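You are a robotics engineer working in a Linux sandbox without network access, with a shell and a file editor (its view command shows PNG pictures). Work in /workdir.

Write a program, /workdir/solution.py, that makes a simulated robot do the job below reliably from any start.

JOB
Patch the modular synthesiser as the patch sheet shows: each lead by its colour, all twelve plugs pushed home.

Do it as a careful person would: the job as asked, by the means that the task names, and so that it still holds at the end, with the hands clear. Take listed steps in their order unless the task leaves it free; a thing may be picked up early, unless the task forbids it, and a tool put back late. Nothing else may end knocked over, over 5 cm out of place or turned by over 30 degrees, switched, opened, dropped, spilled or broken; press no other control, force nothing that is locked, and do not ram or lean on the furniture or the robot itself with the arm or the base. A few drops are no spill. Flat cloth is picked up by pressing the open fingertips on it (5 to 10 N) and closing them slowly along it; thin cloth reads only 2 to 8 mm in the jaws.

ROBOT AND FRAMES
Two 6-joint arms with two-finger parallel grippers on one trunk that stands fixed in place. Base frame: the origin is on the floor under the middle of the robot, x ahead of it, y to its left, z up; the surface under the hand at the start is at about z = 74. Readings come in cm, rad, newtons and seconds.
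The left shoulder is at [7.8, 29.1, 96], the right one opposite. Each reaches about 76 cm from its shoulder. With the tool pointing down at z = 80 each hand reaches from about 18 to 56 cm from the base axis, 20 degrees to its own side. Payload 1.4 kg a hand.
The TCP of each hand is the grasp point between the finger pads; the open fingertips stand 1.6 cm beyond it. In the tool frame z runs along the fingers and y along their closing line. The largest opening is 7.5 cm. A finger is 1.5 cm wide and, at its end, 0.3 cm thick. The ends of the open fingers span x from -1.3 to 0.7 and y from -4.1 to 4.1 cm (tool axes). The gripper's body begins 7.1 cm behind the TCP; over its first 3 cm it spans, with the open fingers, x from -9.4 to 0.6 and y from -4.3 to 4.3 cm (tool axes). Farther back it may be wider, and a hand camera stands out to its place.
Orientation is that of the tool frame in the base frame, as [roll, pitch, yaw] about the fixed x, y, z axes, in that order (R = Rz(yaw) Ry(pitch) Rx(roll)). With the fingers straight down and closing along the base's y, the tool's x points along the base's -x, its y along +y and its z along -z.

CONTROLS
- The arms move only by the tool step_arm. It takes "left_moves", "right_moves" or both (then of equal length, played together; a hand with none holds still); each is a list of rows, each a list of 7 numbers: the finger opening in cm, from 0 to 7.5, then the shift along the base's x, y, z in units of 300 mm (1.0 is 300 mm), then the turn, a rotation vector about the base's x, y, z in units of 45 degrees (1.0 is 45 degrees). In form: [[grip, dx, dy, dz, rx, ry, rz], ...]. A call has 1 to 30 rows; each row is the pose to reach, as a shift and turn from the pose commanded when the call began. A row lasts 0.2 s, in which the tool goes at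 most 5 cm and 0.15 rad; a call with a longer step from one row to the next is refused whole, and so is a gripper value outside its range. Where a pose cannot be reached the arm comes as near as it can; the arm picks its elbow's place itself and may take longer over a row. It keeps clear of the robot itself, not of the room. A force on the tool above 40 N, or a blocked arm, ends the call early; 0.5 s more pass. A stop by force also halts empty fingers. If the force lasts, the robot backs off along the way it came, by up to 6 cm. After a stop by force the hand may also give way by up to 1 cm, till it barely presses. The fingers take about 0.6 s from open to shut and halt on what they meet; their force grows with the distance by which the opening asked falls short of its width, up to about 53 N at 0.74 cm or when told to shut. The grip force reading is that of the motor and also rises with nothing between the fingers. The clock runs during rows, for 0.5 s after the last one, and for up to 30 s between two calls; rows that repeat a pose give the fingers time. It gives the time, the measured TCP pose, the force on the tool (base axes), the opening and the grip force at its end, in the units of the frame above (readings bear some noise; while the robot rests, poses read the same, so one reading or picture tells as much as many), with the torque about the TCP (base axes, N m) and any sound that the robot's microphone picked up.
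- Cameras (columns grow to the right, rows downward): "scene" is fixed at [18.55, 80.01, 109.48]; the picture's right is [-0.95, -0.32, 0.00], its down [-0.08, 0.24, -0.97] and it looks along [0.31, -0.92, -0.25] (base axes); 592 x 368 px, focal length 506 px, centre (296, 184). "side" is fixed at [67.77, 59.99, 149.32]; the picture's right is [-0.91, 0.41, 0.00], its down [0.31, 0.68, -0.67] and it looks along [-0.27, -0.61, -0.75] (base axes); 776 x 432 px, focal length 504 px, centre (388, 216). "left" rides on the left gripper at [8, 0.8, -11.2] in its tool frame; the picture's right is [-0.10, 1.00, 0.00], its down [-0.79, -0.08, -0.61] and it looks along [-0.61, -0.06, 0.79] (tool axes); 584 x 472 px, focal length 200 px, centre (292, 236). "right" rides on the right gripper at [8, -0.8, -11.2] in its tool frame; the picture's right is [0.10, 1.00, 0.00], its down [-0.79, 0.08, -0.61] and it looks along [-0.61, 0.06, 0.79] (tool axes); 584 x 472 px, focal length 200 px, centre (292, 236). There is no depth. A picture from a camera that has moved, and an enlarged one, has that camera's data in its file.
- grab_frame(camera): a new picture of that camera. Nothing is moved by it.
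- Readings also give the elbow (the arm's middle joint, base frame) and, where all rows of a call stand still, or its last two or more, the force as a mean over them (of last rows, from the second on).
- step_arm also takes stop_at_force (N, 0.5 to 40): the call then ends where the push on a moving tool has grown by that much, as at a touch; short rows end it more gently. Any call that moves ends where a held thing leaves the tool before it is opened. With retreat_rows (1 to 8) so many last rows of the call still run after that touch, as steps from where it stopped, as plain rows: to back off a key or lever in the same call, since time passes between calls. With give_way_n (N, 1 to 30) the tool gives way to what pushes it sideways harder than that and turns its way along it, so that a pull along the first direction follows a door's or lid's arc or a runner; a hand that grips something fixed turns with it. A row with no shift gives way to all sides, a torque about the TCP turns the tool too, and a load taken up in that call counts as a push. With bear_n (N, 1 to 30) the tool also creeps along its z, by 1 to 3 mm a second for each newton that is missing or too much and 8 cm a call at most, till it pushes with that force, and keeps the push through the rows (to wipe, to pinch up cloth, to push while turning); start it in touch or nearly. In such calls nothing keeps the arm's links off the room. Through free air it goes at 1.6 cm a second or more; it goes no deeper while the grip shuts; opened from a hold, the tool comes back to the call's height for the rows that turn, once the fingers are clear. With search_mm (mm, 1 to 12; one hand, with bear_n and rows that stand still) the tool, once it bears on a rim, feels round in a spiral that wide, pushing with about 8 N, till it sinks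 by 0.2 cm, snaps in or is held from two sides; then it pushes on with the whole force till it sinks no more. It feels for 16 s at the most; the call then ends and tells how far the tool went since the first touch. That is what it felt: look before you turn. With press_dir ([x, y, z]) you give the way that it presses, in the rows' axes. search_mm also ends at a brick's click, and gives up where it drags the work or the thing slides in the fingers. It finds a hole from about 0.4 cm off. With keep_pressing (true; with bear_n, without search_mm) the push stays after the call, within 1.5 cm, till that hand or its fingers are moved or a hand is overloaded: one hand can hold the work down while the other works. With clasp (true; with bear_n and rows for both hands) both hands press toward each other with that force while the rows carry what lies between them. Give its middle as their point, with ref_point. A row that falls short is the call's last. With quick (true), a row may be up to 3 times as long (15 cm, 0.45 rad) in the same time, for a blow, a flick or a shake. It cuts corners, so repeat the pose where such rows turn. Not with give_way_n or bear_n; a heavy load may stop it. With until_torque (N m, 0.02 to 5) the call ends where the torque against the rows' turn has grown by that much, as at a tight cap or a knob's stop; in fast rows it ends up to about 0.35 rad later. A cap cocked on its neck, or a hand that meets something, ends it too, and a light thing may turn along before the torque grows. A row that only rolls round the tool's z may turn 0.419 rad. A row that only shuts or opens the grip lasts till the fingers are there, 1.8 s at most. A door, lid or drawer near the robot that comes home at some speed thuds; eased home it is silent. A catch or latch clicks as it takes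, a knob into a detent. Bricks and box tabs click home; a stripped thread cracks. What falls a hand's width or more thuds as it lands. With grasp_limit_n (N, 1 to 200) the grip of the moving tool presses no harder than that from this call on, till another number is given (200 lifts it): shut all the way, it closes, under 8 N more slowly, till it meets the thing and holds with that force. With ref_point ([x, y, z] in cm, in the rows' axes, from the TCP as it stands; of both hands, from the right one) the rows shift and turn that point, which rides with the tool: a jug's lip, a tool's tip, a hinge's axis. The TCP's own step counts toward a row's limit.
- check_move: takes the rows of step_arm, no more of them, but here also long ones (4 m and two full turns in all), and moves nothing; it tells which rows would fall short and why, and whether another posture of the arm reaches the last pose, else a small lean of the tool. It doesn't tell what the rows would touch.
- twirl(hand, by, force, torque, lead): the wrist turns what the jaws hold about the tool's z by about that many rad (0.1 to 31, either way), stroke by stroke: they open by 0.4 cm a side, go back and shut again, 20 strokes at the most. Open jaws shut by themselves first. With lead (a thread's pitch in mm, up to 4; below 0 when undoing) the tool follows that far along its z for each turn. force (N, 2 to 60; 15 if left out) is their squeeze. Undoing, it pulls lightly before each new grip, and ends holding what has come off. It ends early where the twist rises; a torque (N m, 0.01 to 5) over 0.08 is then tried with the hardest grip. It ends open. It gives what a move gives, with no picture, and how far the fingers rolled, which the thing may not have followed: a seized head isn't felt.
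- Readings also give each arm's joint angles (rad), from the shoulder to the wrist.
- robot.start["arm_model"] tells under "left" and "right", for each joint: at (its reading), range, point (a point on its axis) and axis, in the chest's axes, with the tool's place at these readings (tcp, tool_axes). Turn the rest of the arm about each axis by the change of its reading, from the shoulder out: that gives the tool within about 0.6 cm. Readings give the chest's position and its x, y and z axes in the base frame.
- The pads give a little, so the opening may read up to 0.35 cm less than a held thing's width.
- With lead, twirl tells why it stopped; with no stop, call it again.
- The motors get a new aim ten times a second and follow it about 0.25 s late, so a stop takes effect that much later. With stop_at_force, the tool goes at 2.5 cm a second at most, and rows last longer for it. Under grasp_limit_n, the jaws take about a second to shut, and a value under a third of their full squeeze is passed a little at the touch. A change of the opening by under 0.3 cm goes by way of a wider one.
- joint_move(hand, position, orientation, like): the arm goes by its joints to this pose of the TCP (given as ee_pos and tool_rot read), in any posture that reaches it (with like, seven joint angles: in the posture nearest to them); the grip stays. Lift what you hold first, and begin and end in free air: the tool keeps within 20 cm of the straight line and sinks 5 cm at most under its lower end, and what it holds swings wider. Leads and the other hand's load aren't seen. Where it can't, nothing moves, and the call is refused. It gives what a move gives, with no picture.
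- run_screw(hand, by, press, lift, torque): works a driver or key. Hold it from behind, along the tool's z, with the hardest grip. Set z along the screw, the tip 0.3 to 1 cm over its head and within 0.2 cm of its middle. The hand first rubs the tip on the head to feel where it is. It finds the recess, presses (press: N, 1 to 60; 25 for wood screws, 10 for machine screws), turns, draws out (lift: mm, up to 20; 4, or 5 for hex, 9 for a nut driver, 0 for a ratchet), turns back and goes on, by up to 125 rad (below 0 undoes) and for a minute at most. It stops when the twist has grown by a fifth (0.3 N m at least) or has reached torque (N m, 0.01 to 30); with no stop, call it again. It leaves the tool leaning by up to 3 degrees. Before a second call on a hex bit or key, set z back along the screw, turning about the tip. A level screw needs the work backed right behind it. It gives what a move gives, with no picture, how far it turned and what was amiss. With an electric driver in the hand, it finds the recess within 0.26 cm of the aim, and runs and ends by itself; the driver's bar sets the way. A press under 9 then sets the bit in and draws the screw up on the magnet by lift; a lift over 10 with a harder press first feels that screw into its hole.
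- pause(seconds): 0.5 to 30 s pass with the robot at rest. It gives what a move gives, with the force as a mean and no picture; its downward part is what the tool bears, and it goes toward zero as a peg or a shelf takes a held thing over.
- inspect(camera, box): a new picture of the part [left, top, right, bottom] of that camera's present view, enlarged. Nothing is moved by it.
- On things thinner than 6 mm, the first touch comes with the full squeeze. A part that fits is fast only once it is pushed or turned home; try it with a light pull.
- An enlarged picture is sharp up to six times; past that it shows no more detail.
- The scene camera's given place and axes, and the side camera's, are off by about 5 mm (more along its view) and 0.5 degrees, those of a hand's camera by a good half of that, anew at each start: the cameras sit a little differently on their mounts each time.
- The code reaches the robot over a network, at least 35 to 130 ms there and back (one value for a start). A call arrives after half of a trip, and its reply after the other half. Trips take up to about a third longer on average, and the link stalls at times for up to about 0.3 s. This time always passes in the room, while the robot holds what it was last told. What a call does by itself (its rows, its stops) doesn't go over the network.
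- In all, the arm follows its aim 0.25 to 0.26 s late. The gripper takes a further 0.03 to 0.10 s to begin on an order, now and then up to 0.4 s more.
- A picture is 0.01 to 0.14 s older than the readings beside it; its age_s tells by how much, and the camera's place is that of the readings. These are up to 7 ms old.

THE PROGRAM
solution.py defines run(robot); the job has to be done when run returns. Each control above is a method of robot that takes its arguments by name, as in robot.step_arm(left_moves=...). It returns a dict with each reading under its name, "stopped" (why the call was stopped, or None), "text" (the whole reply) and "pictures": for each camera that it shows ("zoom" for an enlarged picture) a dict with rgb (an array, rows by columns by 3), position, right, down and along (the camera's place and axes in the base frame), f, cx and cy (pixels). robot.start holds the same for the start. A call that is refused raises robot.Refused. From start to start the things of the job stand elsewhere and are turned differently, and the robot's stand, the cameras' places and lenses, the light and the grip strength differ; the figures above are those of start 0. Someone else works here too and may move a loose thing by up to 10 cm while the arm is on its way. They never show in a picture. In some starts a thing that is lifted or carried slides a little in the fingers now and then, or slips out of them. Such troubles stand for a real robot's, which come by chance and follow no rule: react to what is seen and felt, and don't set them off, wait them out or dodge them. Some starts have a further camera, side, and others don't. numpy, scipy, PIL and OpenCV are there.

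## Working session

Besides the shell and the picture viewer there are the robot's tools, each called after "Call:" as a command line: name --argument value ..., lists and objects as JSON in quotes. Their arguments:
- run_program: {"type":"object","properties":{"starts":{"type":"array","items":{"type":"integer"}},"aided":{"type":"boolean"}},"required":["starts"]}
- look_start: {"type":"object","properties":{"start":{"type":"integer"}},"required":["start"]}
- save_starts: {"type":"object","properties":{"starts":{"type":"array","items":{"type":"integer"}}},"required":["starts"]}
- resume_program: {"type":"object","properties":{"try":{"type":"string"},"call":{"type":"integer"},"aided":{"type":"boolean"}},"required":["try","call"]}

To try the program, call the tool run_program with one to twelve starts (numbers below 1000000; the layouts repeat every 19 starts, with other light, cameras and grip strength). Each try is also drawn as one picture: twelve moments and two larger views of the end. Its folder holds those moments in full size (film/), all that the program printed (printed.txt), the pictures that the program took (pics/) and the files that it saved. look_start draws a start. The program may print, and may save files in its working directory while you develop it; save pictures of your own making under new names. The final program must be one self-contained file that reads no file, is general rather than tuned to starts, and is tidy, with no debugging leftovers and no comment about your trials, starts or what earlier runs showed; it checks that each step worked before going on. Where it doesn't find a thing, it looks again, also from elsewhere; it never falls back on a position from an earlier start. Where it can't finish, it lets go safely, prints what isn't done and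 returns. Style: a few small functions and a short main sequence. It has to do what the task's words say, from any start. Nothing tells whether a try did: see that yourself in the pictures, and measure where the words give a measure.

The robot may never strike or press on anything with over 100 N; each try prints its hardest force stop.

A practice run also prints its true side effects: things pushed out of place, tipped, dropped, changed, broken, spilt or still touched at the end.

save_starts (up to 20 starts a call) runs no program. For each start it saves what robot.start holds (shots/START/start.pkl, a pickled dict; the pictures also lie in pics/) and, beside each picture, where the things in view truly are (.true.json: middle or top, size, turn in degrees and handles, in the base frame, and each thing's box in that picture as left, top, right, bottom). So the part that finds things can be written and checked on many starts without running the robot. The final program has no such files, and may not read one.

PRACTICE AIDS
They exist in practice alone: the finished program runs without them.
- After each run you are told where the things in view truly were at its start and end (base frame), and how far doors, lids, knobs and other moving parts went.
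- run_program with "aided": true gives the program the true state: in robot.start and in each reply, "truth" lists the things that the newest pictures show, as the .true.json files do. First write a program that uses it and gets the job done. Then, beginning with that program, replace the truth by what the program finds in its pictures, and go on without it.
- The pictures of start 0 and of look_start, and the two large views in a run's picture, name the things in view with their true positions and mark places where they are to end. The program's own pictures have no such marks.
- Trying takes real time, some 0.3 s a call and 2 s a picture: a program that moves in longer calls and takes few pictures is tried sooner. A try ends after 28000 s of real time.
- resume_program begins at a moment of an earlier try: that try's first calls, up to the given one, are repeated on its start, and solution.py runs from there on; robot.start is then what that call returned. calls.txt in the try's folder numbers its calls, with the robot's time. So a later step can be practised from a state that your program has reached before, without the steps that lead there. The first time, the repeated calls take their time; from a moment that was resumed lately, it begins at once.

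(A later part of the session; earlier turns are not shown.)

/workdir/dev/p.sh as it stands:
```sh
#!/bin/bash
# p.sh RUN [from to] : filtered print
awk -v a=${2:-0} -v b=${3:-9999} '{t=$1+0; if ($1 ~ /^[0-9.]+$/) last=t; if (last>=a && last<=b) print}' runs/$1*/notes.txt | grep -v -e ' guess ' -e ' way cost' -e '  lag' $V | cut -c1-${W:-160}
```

Call:
run_program --starts '[3,5,7,0]'

```text
start 3: the program ran to its end; ended at 901 s after 741 calls; force stops 0; side effects: sy purple a is still touched; picture: runs/013_start3/film.png
truly, at the start (base frame, cm): red patch lead middle [28.6, -10.2, 74.3]; red plug middle [28.5, 3.0, 74.6], turned 0.0 degrees; red plug middle [28.5, -23.4, 74.6], turned 180.0 degrees; yellow patch lead middle [31.3, -6.5, 74.3]; yellow plug middle [30.7, 9.7, 74.6], turned -178.0 degrees; yellow plug middle [32.1, -22.7, 74.6], turned 3.0 degrees; blue patch lead middle [35.3, -9.1, 74.3]; blue plug middle [35.4, 9.1, 74.6], turned 180.0 degrees; blue plug middle [35.4, -27.3, 74.6], turned 0.0 degrees; green patch lead middle [66.3, -11.9, 74.3]; green plug middle [66.7, 2.3, 74.6], turned -2.0 degrees; green plug middle [65.7, -26.1, 74.6], turned 178.0 degrees; purple patch lead middle [40.8, -11.1, 74.3]; purple plug middle [41.8, 8.1, 74.6], turned 176.0 degrees; purple plug middle [39.9, -30.3, 74.6], turned -2.0 degrees; orange patch lead middle [62.6, -5.6, 74.3]
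truly, at the end (base frame, cm): red patch lead middle [51.0, 6.2, 87.0]; red plug middle [50.4, 9.6, 80.1], turned 10.0 degrees; red plug middle [50.4, 6.1, 80.0], turned 132.0 degrees; yellow patch lead middle [50.3, 3.9, 87.7]; yellow plug middle [47.0, 11.3, 80.1], turned 4.0 degrees; yellow plug middle [50.4, -0.9, 80.0], turned 131.0 degrees; blue patch lead middle [52.1, -7.2, 88.7]; blue plug middle [50.4, 2.6, 80.0], turned -14.0 degrees; blue plug middle [50.5, -14.9, 80.0], turned 101.0 degrees; green patch lead middle [54.7, -12.5, 81.4]; green plug middle [55.0, -2.8, 79.6], turned -140.0 degrees; green plug middle [47.1, -16.7, 80.0], turned -173.0 degrees; purple patch lead middle [30.6, -1.5, 84.4]; purple plug middle [34.1, 5.6, 93.0], turned -73.0 degrees; purple plug middle [38.2, -10.3, 74.6], turned -122.0 degrees; orange patch lead middle [53.0, -20.7, 86.6]
271 green: the jaws didn't close on the plug alone
297 green: the green plug isn't where it was seen
313 green: the green plug isn't where it was seen
329 green: the green plug isn't where it was seen
632 yellow: the yellow plug doesn't enter SEQ GATE
720 yellow: the yellow plug doesn't enter SEQ GATE
891 purple: the purple plug doesn't enter ENV OUT

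start 5: the program ran to its end; ended at 912 s after 755 calls; force stops 0; side effects: sy red a on the floor; sy red b on the floor; sy green a on the floor; picture: runs/013_start5/film.png
truly, at the start (base frame, cm): red patch lead middle [33.0, -2.0, 74.3]; red plug middle [33.1, 11.2, 74.6], turned 0.0 degrees; red plug middle [32.8, -15.2, 74.6], turned 179.0 degrees; yellow patch lead middle [36.0, 1.4, 74.3]; yellow plug middle [35.9, 17.6, 74.6], turned -179.0 degrees; yellow plug middle [36.4, -14.8, 74.6], turned 1.0 degrees; blue patch lead middle [38.6, -4.7, 74.3]; blue plug middle [39.7, 13.5, 74.6], turned 176.0 degrees; blue plug middle [37.7, -22.9, 74.6], turned -3.0 degrees; green patch lead middle [65.1, -11.6, 74.5]; green plug middle [67.9, -25.5, 74.6], turned -171.0 degrees; purple patch lead middle [42.8, -7.5, 74.3]; purple plug middle [42.7, 11.7, 74.6], turned 179.0 degrees; purple plug middle [42.9, -26.7, 74.6], turned 1.0 degrees; orange patch lead middle [65.0, 3.0, 74.3]; orange plug middle [66.3, 16.1, 74.6], turned -5.0 degrees
truly, at the end (base frame, cm): yellow patch lead middle [36.4, 1.1, 74.3]; yellow plug middle [35.7, 17.3, 74.6], turned 170.0 degrees; yellow plug middle [35.9, -15.1, 74.6], turned 165.0 degrees; blue patch lead middle [53.2, -3.0, 88.7]; blue plug middle [51.9, 7.0, 80.0], turned 6.0 degrees; blue plug middle [52.1, -10.5, 80.0], turned 91.0 degrees; green plug middle [14.0, -9.1, 5.2], turned -163.0 degrees; purple patch lead middle [48.7, -12.0, 80.3]; purple plug middle [45.1, 1.6, 76.0], turned -117.0 degrees; purple plug middle [39.0, -22.8, 75.0], turned -78.0 degrees; orange patch lead middle [48.4, -17.3, 81.7]; orange plug middle [39.8, -16.3, 74.8], turned -124.0 degrees; orange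 plug middle [52.1, -14.0, 80.0], turned -64.0 degrees; yellow t-shirt middle [45.6, 42.0, 76.2], its own corners (two of the hem, then the upper outer ends) [[40.4, 41.3, 74.5], [42.3, 42.1, 74.2], [49.3, 36.3, 74.1], [37.1, 49.8, 74.1]], the middle of its top edge [50.3, 46.4, 74.2], 23% lying open; yellow mailer left front ear middle [38.1, -57.4, 74.1], turned to -0.0 degrees (shut 90.0, open 0.0); modular synthesiser middle [53.2, -1.8, 77.1], turned -89.0 degrees
truly, parts that move: yellow mailer left front ear turns from 90 (shut) to 0 (open) degrees: -0 at the start, -0 to -0 on the way, -0 at the end
180 orange: the orange plug isn't where it was seen
196 orange: the orange plug isn't where it was seen
215 orange: the orange plug isn't where it was seen
238 orange: the orange plug isn't where it was seen
262 green: the green plug isn't where it was seen
362 green: no loose green plug is in view
402 green: no loose green plug is in view
440 green: no loose green plug is in view
474 green: no loose green plug is in view
612 red: no loose red plug is in view
654 red: the hand's camera doesn't show the panel
719 red: no loose red plug is in view
741 red: the hand's camera doesn't show the panel
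768 yellow: the hand's camera doesn't show the panel
792 yellow: the hand's camera doesn't show the panel
827 yellow: the hand's camera doesn't show the panel
862 yellow: the hand's camera doesn't show the panel
895 purple: the hand's camera doesn't show the panel

start 7: the program ran to its end; ended at 905 s after 769 calls; force stops 1, the hardest at 40 N; side effects: none; picture: runs/013_start7/film.png
truly, at the start (base frame, cm): red patch lead middle [30.1, 25.6, 74.3]; red plug middle [20.8, 35.0, 74.6], turned 45.0 degrees; red plug middle [39.3, 16.2, 74.6], turned -136.0 degrees; yellow patch lead middle [31.3, 28.5, 74.3]; yellow plug middle [19.9, 40.0, 74.6], turned -135.0 degrees; yellow plug middle [42.8, 17.1, 74.6], turned 45.0 degrees; blue patch lead middle [34.9, 29.2, 74.3]; blue plug middle [22.1, 42.1, 74.6], turned -135.0 degrees; blue plug middle [47.9, 16.3, 74.6], turned 45.0 degrees; green patch lead middle [61.8, 45.6, 74.3]; green plug middle [52.0, 55.8, 74.6], turned 44.0 degrees; green plug middle [71.6, 35.3, 74.6], turned -137.0 degrees; purple patch lead middle [38.9, 31.3, 74.3]; purple plug middle [25.6, 45.2, 74.6], turned -137.0 degrees; purple plug middle [52.3, 17.5, 74.6], turned 45.0 degrees; orange patch lead middle [50.1, 53.4, 74.3]
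truly, at the end (base frame, cm): red patch lead middle [41.0, 48.1, 80.7]; red plug middle [34.9, 51.0, 80.0], turned -1.0 degrees; red plug middle [43.1, 38.7, 79.8], turned -129.0 degrees; yellow patch lead middle [30.5, 28.1, 74.3]; yellow plug middle [19.8, 40.2, 74.6], turned -154.0 degrees; yellow plug middle [42.3, 17.0, 74.6], turned -129.0 degrees; blue patch lead middle [40.6, 37.7, 80.4]; blue plug middle [37.3, 48.4, 80.0], turned 87.0 degrees; blue plug middle [36.4, 22.9, 74.7], turned 159.0 degrees; green patch lead middle [48.5, 35.3, 83.1]; green plug middle [47.6, 31.8, 80.0], turned -22.0 degrees; green plug middle [43.0, 37.0, 80.0], turned 127.0 degrees; purple patch lead middle [34.4, 34.9, 74.4]; purple plug middle [24.0, 51.0, 74.6], turned 36.0 degrees; purple plug middle [43.9, 18.2, 74.6], turned -147.0 degrees; orange patch lead middle [52.4, 28.3, 83.7]
110 orange: the jaws didn't close on the plug alone
297 green: row 1 steps farther than a row can; nothing moved
407 blue: the blue plug has slipped in the jaws
505 blue: the blue plug isn't where it was seen
574 blue: the blue plug doesn't enter FILTER IN
650 blue: the blue plug doesn't enter FILTER IN
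678 blue: the blue plug isn't where it was seen
755 red: the red plug doesn't enter SEQ PITCH
837 red: the red plug has slipped in the jaws
886 red: no loose red plug is in view
900 red: the red plug isn't where it was seen

start 0: the program ran to its end; ended at 901 s after 766 calls; force stops 3, the hardest at 46 N; side effects: sy blue b is still touched; picture: runs/013_start0/film.png
truly, at the start (base frame, cm): red patch lead middle [33.1, 4.4, 74.3]; red plug middle [33.0, 17.6, 74.6], turned 1.0 degrees; red plug middle [33.1, -8.8, 74.6], turned 180.0 degrees; yellow patch lead middle [36.3, -0.7, 74.3]; yellow plug middle [37.4, 15.4, 74.6], turned 176.0 degrees; yellow plug middle [35.4, -16.9, 74.6], turned -3.0 degrees; blue patch lead middle [39.9, 3.8, 74.3]; blue plug middle [39.6, 22.0, 74.6], turned -179.0 degrees; blue plug middle [40.4, -14.4, 74.6], turned 2.0 degrees; green patch lead middle [70.3, 8.0, 74.3]; green plug middle [70.2, 22.2, 74.6], turned 0.0 degrees; green plug middle [70.2, -6.2, 74.6], turned 180.0 degrees; purple patch lead middle [44.5, 6.1, 74.3]; purple plug middle [44.9, 25.3, 74.6], turned 177.0 degrees; purple plug middle [44.1, -13.0, 74.6], turned 0.0 degrees; orange patch lead middle [65.2, 2.6, 74.3]
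truly, at the end (base frame, cm): red patch lead middle [33.1, 4.4, 74.3]; red plug middle [33.0, 17.6, 74.6], turned 1.0 degrees; red plug middle [33.1, -8.8, 74.6], turned 180.0 degrees; yellow patch lead middle [35.4, -0.7, 74.3]; yellow plug middle [37.6, 15.4, 74.6], turned 168.0 degrees; yellow plug middle [35.4, -16.8, 74.6], turned 6.0 degrees; blue patch lead middle [48.9, 8.4, 80.7]; blue plug middle [54.0, 16.8, 80.0], turned 9.0 degrees; blue plug middle [37.4, -0.4, 74.6], turned 151.0 degrees; green patch lead middle [55.0, 1.4, 81.3]; green plug middle [50.7, 4.5, 80.0], turned 34.0 degrees; green plug middle [50.7, -2.5, 80.0], turned 166.0 degrees; purple patch lead middle [44.3, 5.8, 74.3]; purple plug middle [44.8, 24.9, 74.6], turned 2.0 degrees; purple plug middle [43.5, -13.3, 74.6], turned -177.0 degrees; orange patch lead middle [36.9, 14.4, 74.4]
31 orange: row 1 steps farther than a row can; nothing moved
64 orange: the jaws didn't close on the plug alone
98 orange: the jaws didn't close on the plug alone
155 orange: the left arm was stopped on its way
189 orange: the jaws didn't close on the plug alone
250 orange: the orange plug has slipped in the jaws
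379 green: the green plug has slipped in the jaws
425 green: the green plug has slipped in the jaws
520 green: the green plug doesn't enter FILTER CUTOFF
723 blue: the blue plug doesn't enter FILTER IN
789 blue: the jaws didn't close on the plug alone
862 blue: the blue plug doesn't enter FILTER IN
```

View /workdir/runs/013_start3/film.png

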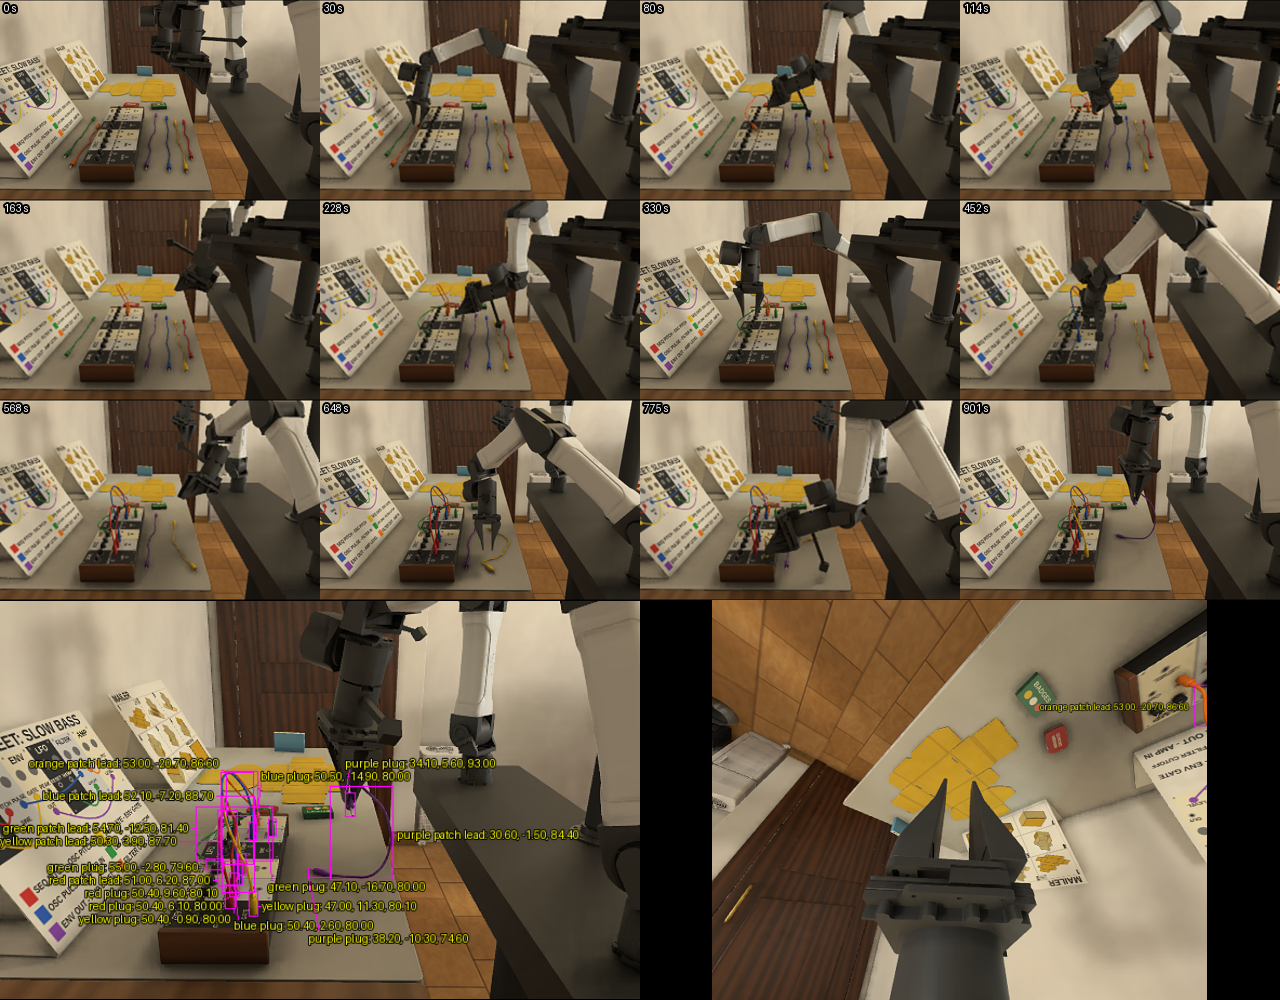

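```bash
cd /workdir; V="-e starts -e panel -e pic.[0-9] -e .fit. -e best -e settle -e survey -e rest" W=150 bash dev/p.sh 013_start3 | head -230
```

```text
   5.4 SYNTH [50.27 -5.45 79.  ] 0.05129678817575024
   5.4 ===== orange 0
  17.6 found orange [12.83 13.71 -4.41] [ 0.05  1.   -0.  ]
  17.6 found orange [ 11.55 -12.66  -4.37] [-0.05 -1.   -0.  ]
  17.6   choice 2.2 r phi118 tilt-8 skew1 e0.47 aside0.03 gap0.13 fault0.00 m2.8 None [ 11.55 -12.66  -4.37]
  17.6   choice 1.6 l phi122 tilt13 skew1 e0.41 aside-0.05 gap0.73 fault0.00 m3.4 None [12.83 13.71 -4.41]
  17.6   choice -3.9 r phi-39 tilt-30 skew-11 e0.57 aside-0.48 gap-0.37 fault0.38 m-3.3 None [12.83 13.71 -4.41]
  25.7 close orange [ 11.54 -12.64  -4.37] [-0.05 -1.    0.  ]
  32.6 width 1.05
  33.9 place [ -2.3 -12.    0.6] [-0. -1.  0.] 3.0
  48.1 ===== orange 0
  52.2 found orange [ -2.19 -12.12   0.55] [-0.07 -1.   -0.  ]
  52.2 found orange [ 3.21 13.15  0.6 ] [ 0.5   0.87 -0.  ]
  52.2   choice 6.9 r phi70 tilt0 skew0 e0.54 aside0.00 gap1.36 fault0.00 m5.7 AMP IN [ -2.19 -12.12   0.55]
  52.2   choice 6.9 r phi69 tilt0 skew0 e0.54 aside-0.01 gap1.31 fault0.00 m5.7 FILTER OUT [ -2.19 -12.12   0.55]
  57.8 close orange [ -2.29 -12.07   0.69] [-0.01 -1.   -0.  ]
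  62.9 width 1.11
  71.3 in hand orange [ -0.14 -15.58   6.5 ] [-0.01 -0.02 -1.  ]
  73.3 from side orange [ -0.01 -15.86   3.21] [ 0.05 -0.01 -1.  ]
  73.3 held [0.09 0.14 0.05] [ 0.05 -3.91 -0.23]
  78.0   at [-0.02 -0.06  1.27]
  79.7   pressed [-0.15  0.07  0.62] [2.9, 0.2, 2.6]
  79.7 DIRECT
  82.2 STOP stopped in row 7 (right hand): the arm was blocked; the commanded pose is now the measured one
  82.2 HEARD snap
  82.2   pushed [0.05 0.09 0.03] [-5.2, 0.5, 8.1] 1
  85.3 SEATED AMP IN orange [  0.   -15.75   1.  ] [ 0. -0. -1.]
  85.3 ===== orange 1
  90.8 found orange [2.6  0.98 0.62] [-0.8  0.6 -0. ]
  90.8   choice 3.3 r phi142 tilt-1 skew31 e0.60 aside-0.01 gap1.34 fault0.00 m3.9 None [2.6  0.98 0.62]
  90.8   choice 2.2 l phi148 tilt0 skew25 e0.60 aside0.01 gap1.15 fault0.00 m4.0 None [2.6  0.98 0.62]
  97.0 close orange [2.59 0.9  0.81] [-0.62  0.71 -0.31]
  97.0   choice 3.4 r phi138 tilt5 skew16 e0.61 aside0.17 gap0.72 fault0.00 m4.0 None [2.59 0.9  0.81]
  97.0   choice 2.0 l phi138 tilt1 skew30 e0.63 aside0.04 gap0.80 fault0.00 m3.8 None [2.59 0.9  0.81]
 102.3 UNLOCATED
 102.3 close orange [2.56 0.87 0.94] [-0.63  0.71 -0.32]
 108.6 width 1.05
 109.9 place [-3.3 -8.   0.6] [-0.5   0.87  0.  ] 1.6
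 118.7 ===== orange 1
 124.0 found orange [-3.89 -7.85  0.57] [-0.97  0.25  0.  ]
 124.0   choice 5.2 r phi71 tilt17 skew0 e0.35 aside-0.00 gap0.78 fault0.01 m4.0 FILTER OUT [-3.89 -7.85  0.57]
 127.6 close orange [-3.95 -7.85  0.6 ] [-0.97  0.25 -0.  ]
 134.4 width 1.06
 139.6 in hand orange [  0.38 -12.38   6.66] [ 0.01 -0.03 -1.  ]
 141.7 from side orange [  0.02 -12.45   3.06] [-0.01  0.01 -1.  ]
 141.7 held [0.37 0.03 0.35] [ 0.64 -1.11 -1.82]
 147.1   at [ 0.11 -0.2   1.37]
 149.0   pressed [ 0.05 -0.15  0.66] [0.7, 1.4, 6.0]
 149.0 DIRECT
 151.5 STOP stopped in row 7 (right hand): the arm was blocked; the commanded pose is now the measured one
 151.5 HEARD snap
 151.5   pushed [-0.05  0.07  0.17] [-5.5, -1.5, 4.6] 1
 154.8 SEATED FILTER OUT orange [  0.   -12.25   1.  ] [-0.  0. -1.]
 154.8 ===== green 0
 169.0 found green [16.35  8.41 -4.45] [ 0.04  1.   -0.  ]
 169.0 found green [ 15.22 -20.01  -4.45] [-0.04 -1.   -0.  ]
 169.0   choice 4.1 r phi71 tilt-24 skew0 e0.25 aside-0.00 gap0.44 fault0.03 m2.9 FILTER CUTOFF [ 15.22 -20.01  -4.45]
 169.0   choice 3.8 r phi71 tilt-24 skew0 e0.25 aside-0.04 gap0.43 fault0.03 m2.8 LFO SINE [ 15.22 -20.01  -4.45]
 175.7 close green [ 15.24 -19.96  -4.5 ] [-0.04 -1.    0.  ]
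 182.5 width 1.02
 195.0 in hand green [ -3.17 -10.05   6.91] [-0.03 -0.01 -1.  ]
 197.9 from side green [ -3.44 -10.34   3.25] [-0. -0. -1.]
 197.9 held [0.16 0.07 0.49] [-0.09  1.09  0.26]
 202.5   at [-0.07  0.43  1.59]
 204.3   pressed [-0.13  0.62  1.39] [-2.9, -0.6, 7.3]
 211.3   at [0.12 0.83 1.58]
 213.1   pressed [-0.    1.16  1.37] [-2.5, -1.2, 8.2]
 215.9 in hand green [-2.65 -9.92  7.82] [-0.02  0.01 -1.  ]
 218.9 from side green [ -3.73 -10.49   3.14] [-0.01 -0.   -1.  ]
 218.9 held [0.27 0.09 0.35] [-0.1   2.77  0.29]
 223.8   at [0.21 0.3  1.69]
 225.7   pressed [-0.07  0.41  0.62] [-0.1, -0.1, 4.9]
 225.7 DIRECT
 227.9 STOP stopped in row 6 (right hand): the arm was blocked; the commanded pose is now the measured one
 227.9 HEARD snap
 227.9   pushed [-0.14 -0.05  0.18] [4.1, -0.7, -1.8] 1
 231.1 SEATED FILTER CUTOFF green [ -3.4 -10.5   1. ] [-0. -0. -1.]
 231.1 ===== green 1
 252.2 found green [4.57 3.35 0.6 ] [-0.69  0.72 -0.  ]
 252.2   choice 0.7 r phi81 tilt1 skew-40 e0.68 aside0.60 gap1.29 fault0.16 m1.3 None [4.57 3.35 0.6 ]
 252.2   choice -0.3 l phi128 tilt5 skew-40 e0.60 aside0.60 gap1.39 fault0.12 m1.5 None [4.57 3.35 0.6 ]
 257.7 close green [4.59 3.35 0.61] [-0.7   0.72 -0.  ]
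 268.1 width 2.59
 270.8 PRINT green: the jaws didn't close on the plug alone
 270.8 ===== green 1
 283.9 found green [ 5.3   3.49 -0.09] [-0.13  0.8  -0.58]
 283.9   choice -2.1 r phi-54 tilt-17 skew17 e0.41 aside-0.16 gap0.32 fault0.35 m-1.5 None [ 5.3   3.49 -0.09]
 283.9   choice -4.2 l phi74 tilt5 skew18 e0.42 aside0.01 gap0.33 fault0.51 m-2.4 None [ 5.3   3.49 -0.09]
 291.8 close green [4.58 3.37 0.56] [-0.7   0.71 -0.  ]
 291.8   choice 0.4 r phi-67 tilt-2 skew40 e0.65 aside0.60 gap1.39 fault0.19 m1.0 None [4.58 3.37 0.56]
 291.8   choice -0.4 l phi133 tilt0 skew-40 e0.68 aside0.60 gap1.04 fault0.15 m1.4 None [4.58 3.37 0.56]
 297.2 PRINT green: the green plug isn't where it was seen
 297.2 ===== green 1
 305.8 found green [4.64 3.34 0.6 ] [-0.7   0.72  0.  ]
 305.8   choice 0.6 r phi-45 tilt3 skew40 e0.74 aside0.60 gap1.18 fault0.17 m1.2 None [4.64 3.34 0.6 ]
 305.8   choice -1.0 l phi133 tilt0 skew-40 e0.73 aside0.60 gap0.89 fault0.20 m0.8 None [4.64 3.34 0.6 ]
 312.8 PRINT green: the green plug isn't where it was seen
 312.8 ===== green 1
 321.6 found green [4.64 3.36 0.58] [-0.71  0.71  0.  ]
 321.6   choice -0.4 r phi-64 tilt-2 skew40 e0.63 aside0.60 gap1.29 fault0.25 m0.2 None [4.64 3.36 0.58]
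 321.6   choice -1.2 l phi137 tilt5 skew-40 e0.71 aside0.60 gap1.11 fault0.21 m0.6 None [4.64 3.36 0.58]
 328.8 PRINT green: the green plug isn't where it was seen
 328.8 ===== blue 0
 337.3 found blue [-14.97  15.31  -4.42] [0.01 1.   0.  ]
 337.3 found blue [-15.15 -21.24  -4.74] [-0.   -1.    0.03]
 337.3   choice 6.1 l phi59 tilt0 skew0 e0.58 aside-0.01 gap0.81 fault0.00 m6.1 OSC PULSE [-14.97  15.31  -4.42]
 337.3   choice 5.5 r phi61 tilt0 skew0 e0.25 aside-0.01 gap0.81 fault0.01 m4.3 FILTER IN [-15.15 -21.24  -4.74]
 337.3   choice 4.8 l phi62 tilt0 skew0 e0.58 aside-0.01 gap0.99 fault0.00 m5.8 FILTER IN [-14.97  15.31  -4.42]
 359.9 close blue [-14.99  15.34  -4.59] [ 0.01  1.   -0.07]
 366.7 width 1.07
 375.1 in hand blue [-0.24  8.51  5.2 ] [-0.04  0.01 -1.  ]
 377.1 from side blue [-0.12  8.9   3.2 ] [-0.06  0.   -1.  ]
 377.1 held [ 0.14 -0.05 -0.04] [-0.16  4.96  0.21]
 382.2   at [0.1  0.14 1.34]
 384.2   pressed [-0.09  0.04  0.45] [0.3, -0.9, 6.3]
 384.2 DIRECT
 386.7 STOP stopped in row 7 (left hand): the arm was blocked; the commanded pose is now the measured one
 386.7 HEARD snap
 386.7   pushed [-0.04 -0.06 -0.02] [3.0, -0.3, -1.0] 1
 389.9 SEATED OSC PULSE blue [0.   8.75 1.  ] [-0.  0. -1.]
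 389.9 ===== blue 1
 395.3 found blue [-12.73 -16.27  -4.4 ] [-0.63 -0.72 -0.3 ]
 395.3   choice 6.4 l phi70 tilt-20 skew0 e0.56 aside-0.02 gap0.87 fault0.00 m5.2 FILTER IN [-12.73 -16.27  -4.4 ]
 395.3   choice 5.1 r phi70 tilt-18 skew0 e0.60 aside0.00 gap0.74 fault0.00 m5.1 FILTER IN [-12.73 -16.27  -4.4 ]
 401.2 UNLOCATED
 401.2 close blue [-13.12 -16.48  -4.01] [-0.43 -0.7  -0.56]
 401.2   choice 7.1 l phi51 tilt-19 skew0 e0.75 aside0.00 gap1.23 fault0.00 m5.9 FILTER IN [-13.12 -16.48  -4.01]
 401.2   choice 6.1 r phi58 tilt0 skew0 e0.72 aside0.00 gap0.79 fault0.00 m6.1 FILTER IN [-13.12 -16.48  -4.01]
 403.9 UNLOCATED
 403.9 close blue [-13.07 -16.47  -4.17] [-0.52 -0.7  -0.49]
 411.3 width 1.06
 418.4 in hand blue [ 0.1  -9.03  5.55] [-0.07  0.04 -1.  ]
 421.0 from side blue [-0.19 -8.35  2.41] [-0.04  0.05 -1.  ]
 421.0 held [-0.08 -0.02 -0.13] [ 0.53  6.02 -0.61]
 426.5   at [ 0.09 -0.32  1.06]
 428.7   pressed [ 0.06 -0.2   0.43] [-2.2, 2.3, 5.8]
 428.7 DIRECT
 431.4 STOP stopped in row 8 (left hand): the arm was blocked; the commanded pose is now the measured one
 431.4   pushed [-0.02 -0.08  0.4 ] [-1.0, 1.8, 1.6] 0
 435.0 SEATED FILTER IN blue [ 0.   -8.75  1.  ] [-0.  0. -1.]
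 435.0 AGAIN FILTER IN l phi51 tilt0 skew0 e0.75 aside0.01 gap1.53 fault0.00 m5.2
 445.5 width 1.08
 448.4 STOP stopped in row 12 (left hand): the arm was blocked; the commanded pose is now the measured one
 448.4 HEARD snap
 448.4   pushed [-0.06 -0.   -0.19] [-3.0, 3.2, 1.8] 1
 451.5 ===== red 0
 458.0 found red [-21.92   9.39  -4.42] [0. 1. 0.]
 458.0 found red [-22.1  -17.14  -4.42] [ 0. -1.  0.]
 458.0   choice 7.2 l phi64 tilt0 skew0 e0.58 aside0.02 gap1.08 fault0.00 m6.0 SEQ PITCH [-21.92   9.39  -4.42]
 458.0   choice 7.1 l phi64 tilt0 skew0 e0.57 aside-0.01 gap1.10 fault0.00 m5.9 OSC PITCH [-21.92   9.39  -4.42]
 458.0   choice 4.3 r phi58 tilt0 skew0 e0.58 aside-0.02 gap0.69 fault0.00 m6.1 OSC PITCH [-22.1  -17.14  -4.42]
 466.1 close red [-21.92   9.32  -4.45] [ 0.    0.99 -0.16]
 472.5 width 1.07
 479.9 in hand red [-0.51 15.73  5.28] [-0.07  0.   -1.  ]
 482.7 from side red [-0.3  16.08  3.04] [-0.12  0.02 -0.99]
 482.7 held [-0.15 -0.1  -0.12] [ 0.2  8.6 -0.4]
 487.7   at [-0.1  -0.2   1.18]
 489.7   pressed [-0.17 -0.25  0.47] [2.5, 0.4, 4.4]
 489.7 DIRECT
 492.1 STOP stopped in row 7 (left hand): the arm was blocked; the commanded pose is now the measured one
 492.1 HEARD snap
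 492.1   pushed [0.05 0.08 0.05] [6.0, -0.5, -2.2] 1
 495.6 SEATED SEQ PITCH red [ 0.   15.75  1.  ] [-0.  0. -1.]
 495.6 ===== red 1
 501.7 found red [-7.88  4.3  -3.06] [-0.56 -0.2  -0.81]
 501.7   choice 7.0 l phi68 tilt-11 skew0 e0.63 aside-0.00 gap0.71 fault0.00 m5.8 OSC PITCH [-7.88  4.3  -3.06]
 501.7   choice 5.8 r phi68 tilt-12 skew0 e0.68 aside-0.00 gap0.71 fault0.00 m5.8 OSC PITCH [-7.88  4.3  -3.06]
 507.2 close red [-7.72  4.29 -3.01] [-0.44 -0.21 -0.87]
 514.6 width 1.07
 520.0 in hand red [-0.52 12.22  5.89] [-0.08 -0.   -1.  ]
 522.0 from side red [-0.02 12.15  2.89] [-0.01 -0.   -1.  ]
 522.0 held [ 0.06 -0.14 -0.14] [ 0.29  2.84 -0.77]
 527.5   at [0.02 0.01 1.4 ]
 529.5   pressed [0.09 0.03 1.22] [-3.2, 0.7, 9.0]
 536.8   at [ 0.34 -0.25  1.19]
 538.8   pressed [ 0.36 -0.31  0.58] [1.1, -0.3, 4.2]
 541.2 STOP stopped in row 7 (left hand): the arm was blocked; the commanded pose is now the measured one
 541.2   pushed [-0.01  0.1   0.47] [2.0, -1.6, 0.8] 0
 544.3 SEATED OSC PITCH red [ 0.   12.25  1.  ] [-0. -0. -1.]
 544.3 AGAIN OSC PITCH l phi70 tilt0 skew0 e0.75 aside0.00 gap1.15 fault0.00 m5.4
 548.1 UNLOCATED
 554.1 width 1.06
 557.2 STOP stopped in row 11 (left hand): the arm was blocked; the commanded pose is now the measured one
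 557.2 HEARD snap
 557.2   pushed [-0.03 -0.01 -0.03] [0.7, -0.8, 0.8] 1
 560.5 ===== yellow 0
 569.3 found yellow [-18.19 -16.12  -4.37] [-0.12 -0.99  0.  ]
 569.3 found yellow [-21.94  15.67  -4.41] [-0.41  0.91  0.  ]
 569.3   choice 7.3 l phi61 tilt0 skew0 e0.59 aside0.04 gap0.93 fault0.00 m6.1 SEQ GATE [-21.94  15.67  -4.41]
 569.3   choice 6.7 l phi65 tilt0 skew0 e0.58 aside-0.00 gap1.10 fault0.00 m5.5 ENV GATE [-21.94  15.67  -4.41]
 569.3   choice 5.7 r phi58 tilt0 skew0 e0.59 aside-0.02 gap0.78 fault0.00 m5.7 SEQ GATE [-21.94  15.67  -4.41]
 578.2 close yellow [-21.94  15.63  -4.31] [-0.41  0.91 -0.  ]
 585.1 width 1.06
 592.5 in hand yellow [-3.89 17.28  5.82] [-0.02  0.02 -1.  ]
 595.4 from side yellow [-3.34 17.55  3.25] [ 0. -0. -1.]
 595.4 held [-0.24 -0.12  0.07] [ 0.19 -0.28 -0.34]
 599.0   at [-0.01 -0.09  1.75]
 600.8   pressed [-0.18 -0.22  1.18] [3.0, -0.1, 2.4]
 607.8   at [-0.04  0.24  1.43]
 609.6   pressed [-0.17  0.23  1.3 ] [0.7, -0.5, 5.7]
 612.4 in hand yellow [-2.91 17.36  6.69] [ 0.03 -0.01 -1.  ]
 615.1 from side yellow [-3.25 17.48  3.42] [-0.03 -0.   -1.  ]
 615.1 held [-0.26 -0.11  0.05] [ 0.13  1.17 -0.26]
 619.8   at [ 0.35 -0.35  2.03]
 621.5   pressed [-0.09 -0.19  0.95] [0.3, 0.7, 3.4]
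 628.5   at [-0.04  0.21  1.44]
 630.3   pressed [-0.14  0.12  1.32] [-0.7, 0.4, 5.9]
 631.9 PRINT yellow: the yellow plug doesn't enter SEQ GATE
 631.9 place [-15.   16.   -4.4] [0. 1. 0.] 3.0
 647.8 ===== yellow 0
 654.8 found yellow [-15.44  16.45  -4.43] [-0.57  0.82 -0.  ]
 654.8 found yellow [-16.61  -9.71  -4.4 ] [ 0.7  -0.71  0.  ]
 654.8   choice 6.2 l phi70 tilt7 skew0 e0.47 aside0.01 gap0.68 fault0.01 m5.0 SEQ GATE [-15.44  16.45  -4.43]
 654.8   choice 5.8 l phi70 tilt8 skew0 e0.45 aside-0.05 gap0.73 fault0.00 m4.6 ENV GATE [-15.44  16.45  -4.43]
 654.8   choice 5.1 r phi65 tilt0 skew0 e0.60 aside0.01 gap1.11 fault0.00 m5.5 ENV GATE [-16.61  -9.71  -4.4 ]
 663.3 close yellow [-15.42  16.37  -4.36] [-0.57  0.82 -0.  ]
 669.6 width 1.04
 676.7 in hand yellow [-3.32 17.5   6.2 ] [-0.02 -0.01 -1.  ]
 679.8 from side yellow [-3.57 17.6   2.62] [-0.01  0.01 -1.  ]
 679.8 held [ 0.28 -0.12  0.14] [ 0.17  0.43 -0.49]
 684.5   at [0.26 0.04 1.37]
 686.5   pressed [ 0.49 -0.02  1.19] [-5.0, 1.4, 9.2]
 693.5   at [0.55 0.33 1.33]
 695.3   pressed [0.73 0.43 1.21] [-2.9, 1.2, 8.8]
 700.1 in hand yellow [-3.18 17.5   6.58] [-0.04  0.   -1.  ]
 703.1 from side yellow [-3.5  17.88  2.73] [-0.01  0.01 -1.  ]
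 703.1 held [ 0.12 -0.13  0.2 ] [ 0.11  2.06 -0.33]
 708.3   at [0.34 0.14 1.49]
 710.1   pressed [0.54 0.12 1.33] [-3.6, 1.7, 10.0]
 717.1   at [0.57 0.25 1.44]
```

```bash
cd /workdir && cat > dev/q.sh <<'EOF'
#!/bin/bash
# q.sh RUN [from to] : short notes
V="-e starts -e panel -e pic.[0-9] -e .fit. -e best -e settle -e survey -e rest -e HEARD -e DIRECT -e SYNTH $V" W=${W:-120} bash dev/p.sh "$@" | awk '/ choice /{if (c++) next} !/ choice /{c=0} {print}' | sed -e 's/  */ /g' -e 's/\[ /[/g' -e 's/ \]/]/g' -e 's/the arm was blocked.*/blocked/' -e 's/stopped in row//'
EOF
bash dev/q.sh 013_start5 0 660
```

```text
 5.8 ===== orange 0
 18.4 found orange [11.02 -8.42 -4.35] [-0.18 -0.98 -0.]
 18.4 found orange [14.46 17.7 -4.43] [0.12 0.99 -0.]
 18.4 choice 1.8 l phi130 tilt0 skew37 e0.56 aside-0.03 gap0.87 fault0.00 m3.6 None [14.46 17.7 -4.43]
 34.1 close orange [14.58 17.72 -4.43] [0.13 0.99 0.]
 38.9 width 1.05
 40.3 place [-2.3 20. 0.6] [0. 1. 0.] 3.0
 54.1 ===== orange 0
 58.6 found orange [-7.35 -5.5 -4.4] [-0.27 -0.96 -0.]
 58.6 choice 2.6 l phi-115 tilt5 skew40 e0.50 aside-0.03 gap0.70 fault0.00 m3.2 None [-7.35 -5.5 -4.4]
 63.1 close orange [-7.39 -5.47 -4.34] [-0.18 -0.98 -0.]
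 69.6 width 1.09
 71.3 place [-2.3 20. 0.6] [0. 1. 0.] 3.0
 89.4 ===== orange 0
 93.1 found orange [-6.34 -4.99 -5.49] [0.16 -0.95 -0.27]
 93.1 found orange [-2.15 19.69 0.66] [0.45 0.88 -0.15]
 93.1 choice 5.0 l phi52 tilt0 skew0 e0.75 aside0.01 gap0.89 fault0.00 m6.3 FILTER OUT [-2.15 19.69 0.66]
 102.0 close orange [-2.17 19.67 0.93] [0.43 0.84 -0.33]
 102.0 choice 7.7 l phi51 tilt0 skew0 e0.74 aside-0.01 gap1.83 fault0.00 m6.5 FILTER OUT [-2.17 19.67 0.93]
 107.1 close orange [-2.17 19.68 0.81] [0.44 0.86 -0.26]
 114.0 width 1.1
 121.7 in hand orange [-0.05 -12.03 5.17] [-0.05 0.01 -1.]
 123.7 from side orange [-0.03 -12.22 2.89] [-0.01 0. -1.]
 123.7 held [-0.36 0. -0.04] [-0.14 2.19 0.18]
 128.4 at [0.08 -0.28 1.85]
 130.5 pressed [-0.17 -0.2 1.21] [0.9, -0.6, 6.1]
 137.9 at [-0.17 -0.02 1.42]
 139.9 pressed [-0.31 -0.12 1.25] [0.1, -0.9, 4.6]
 144.6 in hand orange [0.39 -13.14 6.92] [-0.02 -0.03 -1.]
 147.5 from side orange [0.02 -12.09 3.81] [-0.07 0. -1.]
 147.5 held [-0.27 -0.01 -0.08] [-0.05 6.17 0.14]
 150.7 at [-0.1 -0.07 1.43]
 152.7 pressed [-0.32 -0.19 0.79] [1.8, -1.3, 4.0]
 160.2 at [-0.17 -0.13 0.75]
 162.2 pressed [-0.31 -0.22 0.54] [0.4, 0.1, 4.5]
 164.8 STOP  7 (left hand): blocked
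 164.8 pushed [0.07 0.07 0.03] [-2.1, 3.0, 1.5] 1
 168.1 SEATED FILTER OUT orange [0. -12.25 1.] [-0. 0. -1.]
 168.1 ===== orange 1
 173.8 found orange [-11.95 -15.34 -4.37] [-0.9 0.43 -0.]
 173.8 choice 4.2 l phi122 tilt0 skew0 e0.61 aside-0.01 gap1.85 fault0.00 m4.8 None [-11.95 -15.34 -4.37]
 180.3 PRINT orange: the orange plug isn't where it was seen
 180.3 ===== orange 1
 189.5 found orange [-11.96 -15.35 -4.38] [-0.9 0.44 -0.]
 189.5 choice 4.2 l phi115 tilt0 skew0 e0.61 aside-0.01 gap1.99 fault0.00 m4.8 None [-11.96 -15.35 -4.38]
 196.1 PRINT orange: the orange plug isn't where it was seen
 196.1 ===== orange 1
 209.3 found orange [-11.78 -15.55 -4.4] [-0.86 0.52 -0.]
 209.3 choice 4.1 l phi113 tilt0 skew1 e0.58 aside0.00 gap2.02 fault0.00 m4.7 None [-11.78 -15.55 -4.4]
 215.2 PRINT orange: the orange plug isn't where it was seen
 215.2 ===== orange 1
 233.6 found orange [-11.73 -15.47 -4.42] [-0.89 0.45 0.]
 233.6 choice 4.0 l phi117 tilt0 skew0 e0.57 aside0.04 gap1.94 fault0.00 m4.6 None [-11.73 -15.47 -4.42]
 237.6 PRINT orange: the orange plug isn't where it was seen
 237.6 ===== green 0
 254.7 found green [11.19 10.1 -4.45] [-0.77 0.64 -0.]
 254.7 found green [18.15 -14.51 -4.4] [-0.34 -0.94 0.]
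 254.7 choice 1.9 l phi119 tilt-5 skew39 e0.50 aside0.01 gap0.47 fault0.01 m2.5 None [11.19 10.1 -4.45]
 261.6 PRINT green: the green plug isn't where it was seen
 261.6 ===== green 0
 274.8 found green [16.74 -13.74 -3.04] [0.07 -0.93 -0.36]
 274.8 choice 5.4 r phi69 tilt-37 skew0 e0.71 aside-0.00 gap0.72 fault0.00 m5.4 LFO SINE [16.74 -13.74 -3.04]
 288.5 close green [18.78 -14.28 -5.17] [-0.32 -0.95 -0.03]
 288.5 choice -2.0 r phi138 tilt-1 skew-29 e0.10 aside-0.02 gap0.59 fault0.30 m-1.4 None [18.78 -14.28 -5.17]
 294.5 UNLOCATED
 294.5 close green [18.55 -14.56 -4.58] [-0.35 -0.94 0.]
 301.3 width 1.04
 302.5 place [-18. -20. -4.4] [-0. -1. 0.] 3.0
 319.6 ===== green 0
 362.0 PRINT green: no loose green plug is in view
 362.0 ===== green 0
 401.8 PRINT green: no loose green plug is in view
 401.8 ===== green 0
 434.7 UNLOCATED
 439.6 PRINT green: no loose green plug is in view
 439.6 ===== green 0
 473.8 PRINT green: no loose green plug is in view
 473.8 ===== blue 0
 480.9 found blue [-12.36 15.38 -4.39] [0.07 1. 0.]
 480.9 found blue [-14.75 -21.01 -4.44] [-0.06 -1. -0.]
 480.9 choice 7.4 l phi60 tilt0 skew0 e0.60 aside-0.01 gap0.85 fault0.00 m6.2 OSC PULSE [-12.36 15.38 -4.39]
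 486.5 close blue [-12.37 15.4 -4.45] [0.06 1. -0.]
 492.8 width 1.08
 501.6 in hand blue [-0.08 8.69 5.37] [-0. 0.01 -1.]
 504.8 from side blue [-0.08 8.88 2.92] [-0.05 0.01 -1.]
 504.8 held [-0.14 0.04 0.28] [-0.21 1.63 0.35]
 509.6 at [0.1 -0. 1.36]
 511.7 pressed [-0.08 -0.09 0.51] [2.7, -1.6, 3.2]
 514.2 STOP  7 (left hand): blocked
 514.2 pushed [0.01 -0.13 -0.1] [0.3, 1.6, 2.1] 1
 518.0 SEATED OSC PULSE blue [0. 8.75 1.] [-0. 0. -1.]
 518.0 ===== blue 1
 526.5 found blue [-15.58 -16.13 -4.45] [-0.64 -0.77 -0.]
 526.5 choice 5.4 l phi70 tilt-16 skew0 e0.32 aside-0.02 gap0.72 fault0.00 m4.2 FILTER IN [-15.58 -16.13 -4.45]
 536.8 UNLOCATED
 536.8 close blue [-15.56 -16.17 -4.33] [-0.63 -0.77 -0.]
 544.2 width 1.03
 551.4 in hand blue [-0.21 -8.81 6.04] [-0.07 0.02 -1.]
 554.4 from side blue [-0.35 -8.77 2.86] [-0.01 0.02 -1.]
 554.4 held [-0.21 0.03 0.2] [-0.01 3.17 0.02]
 560.3 at [-0.22 -0.04 1.36]
 562.4 pressed [-0.45 -0.29 1.03] [-0.7, 1.7, 7.1]
 569.8 at [-0.08 -0.22 0.84]
 571.9 pressed [-0.18 -0.37 0.43] [1.5, 0.6, 4.7]
 574.4 STOP  7 (left hand): blocked
 574.4 pushed [0.06 0.11 0.01] [0.2, 2.2, 2.8] 1
 577.7 SEATED FILTER IN blue [0. -8.75 1.] [-0. 0. -1.]
 577.7 ===== red 0
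 611.8 PRINT red: no loose red plug is in view
 611.8 ===== red 0
 632.7 UNLOCATED
 642.7 UNLOCATED
 653.6 UNLOCATED
 653.6 ===== red 0
```

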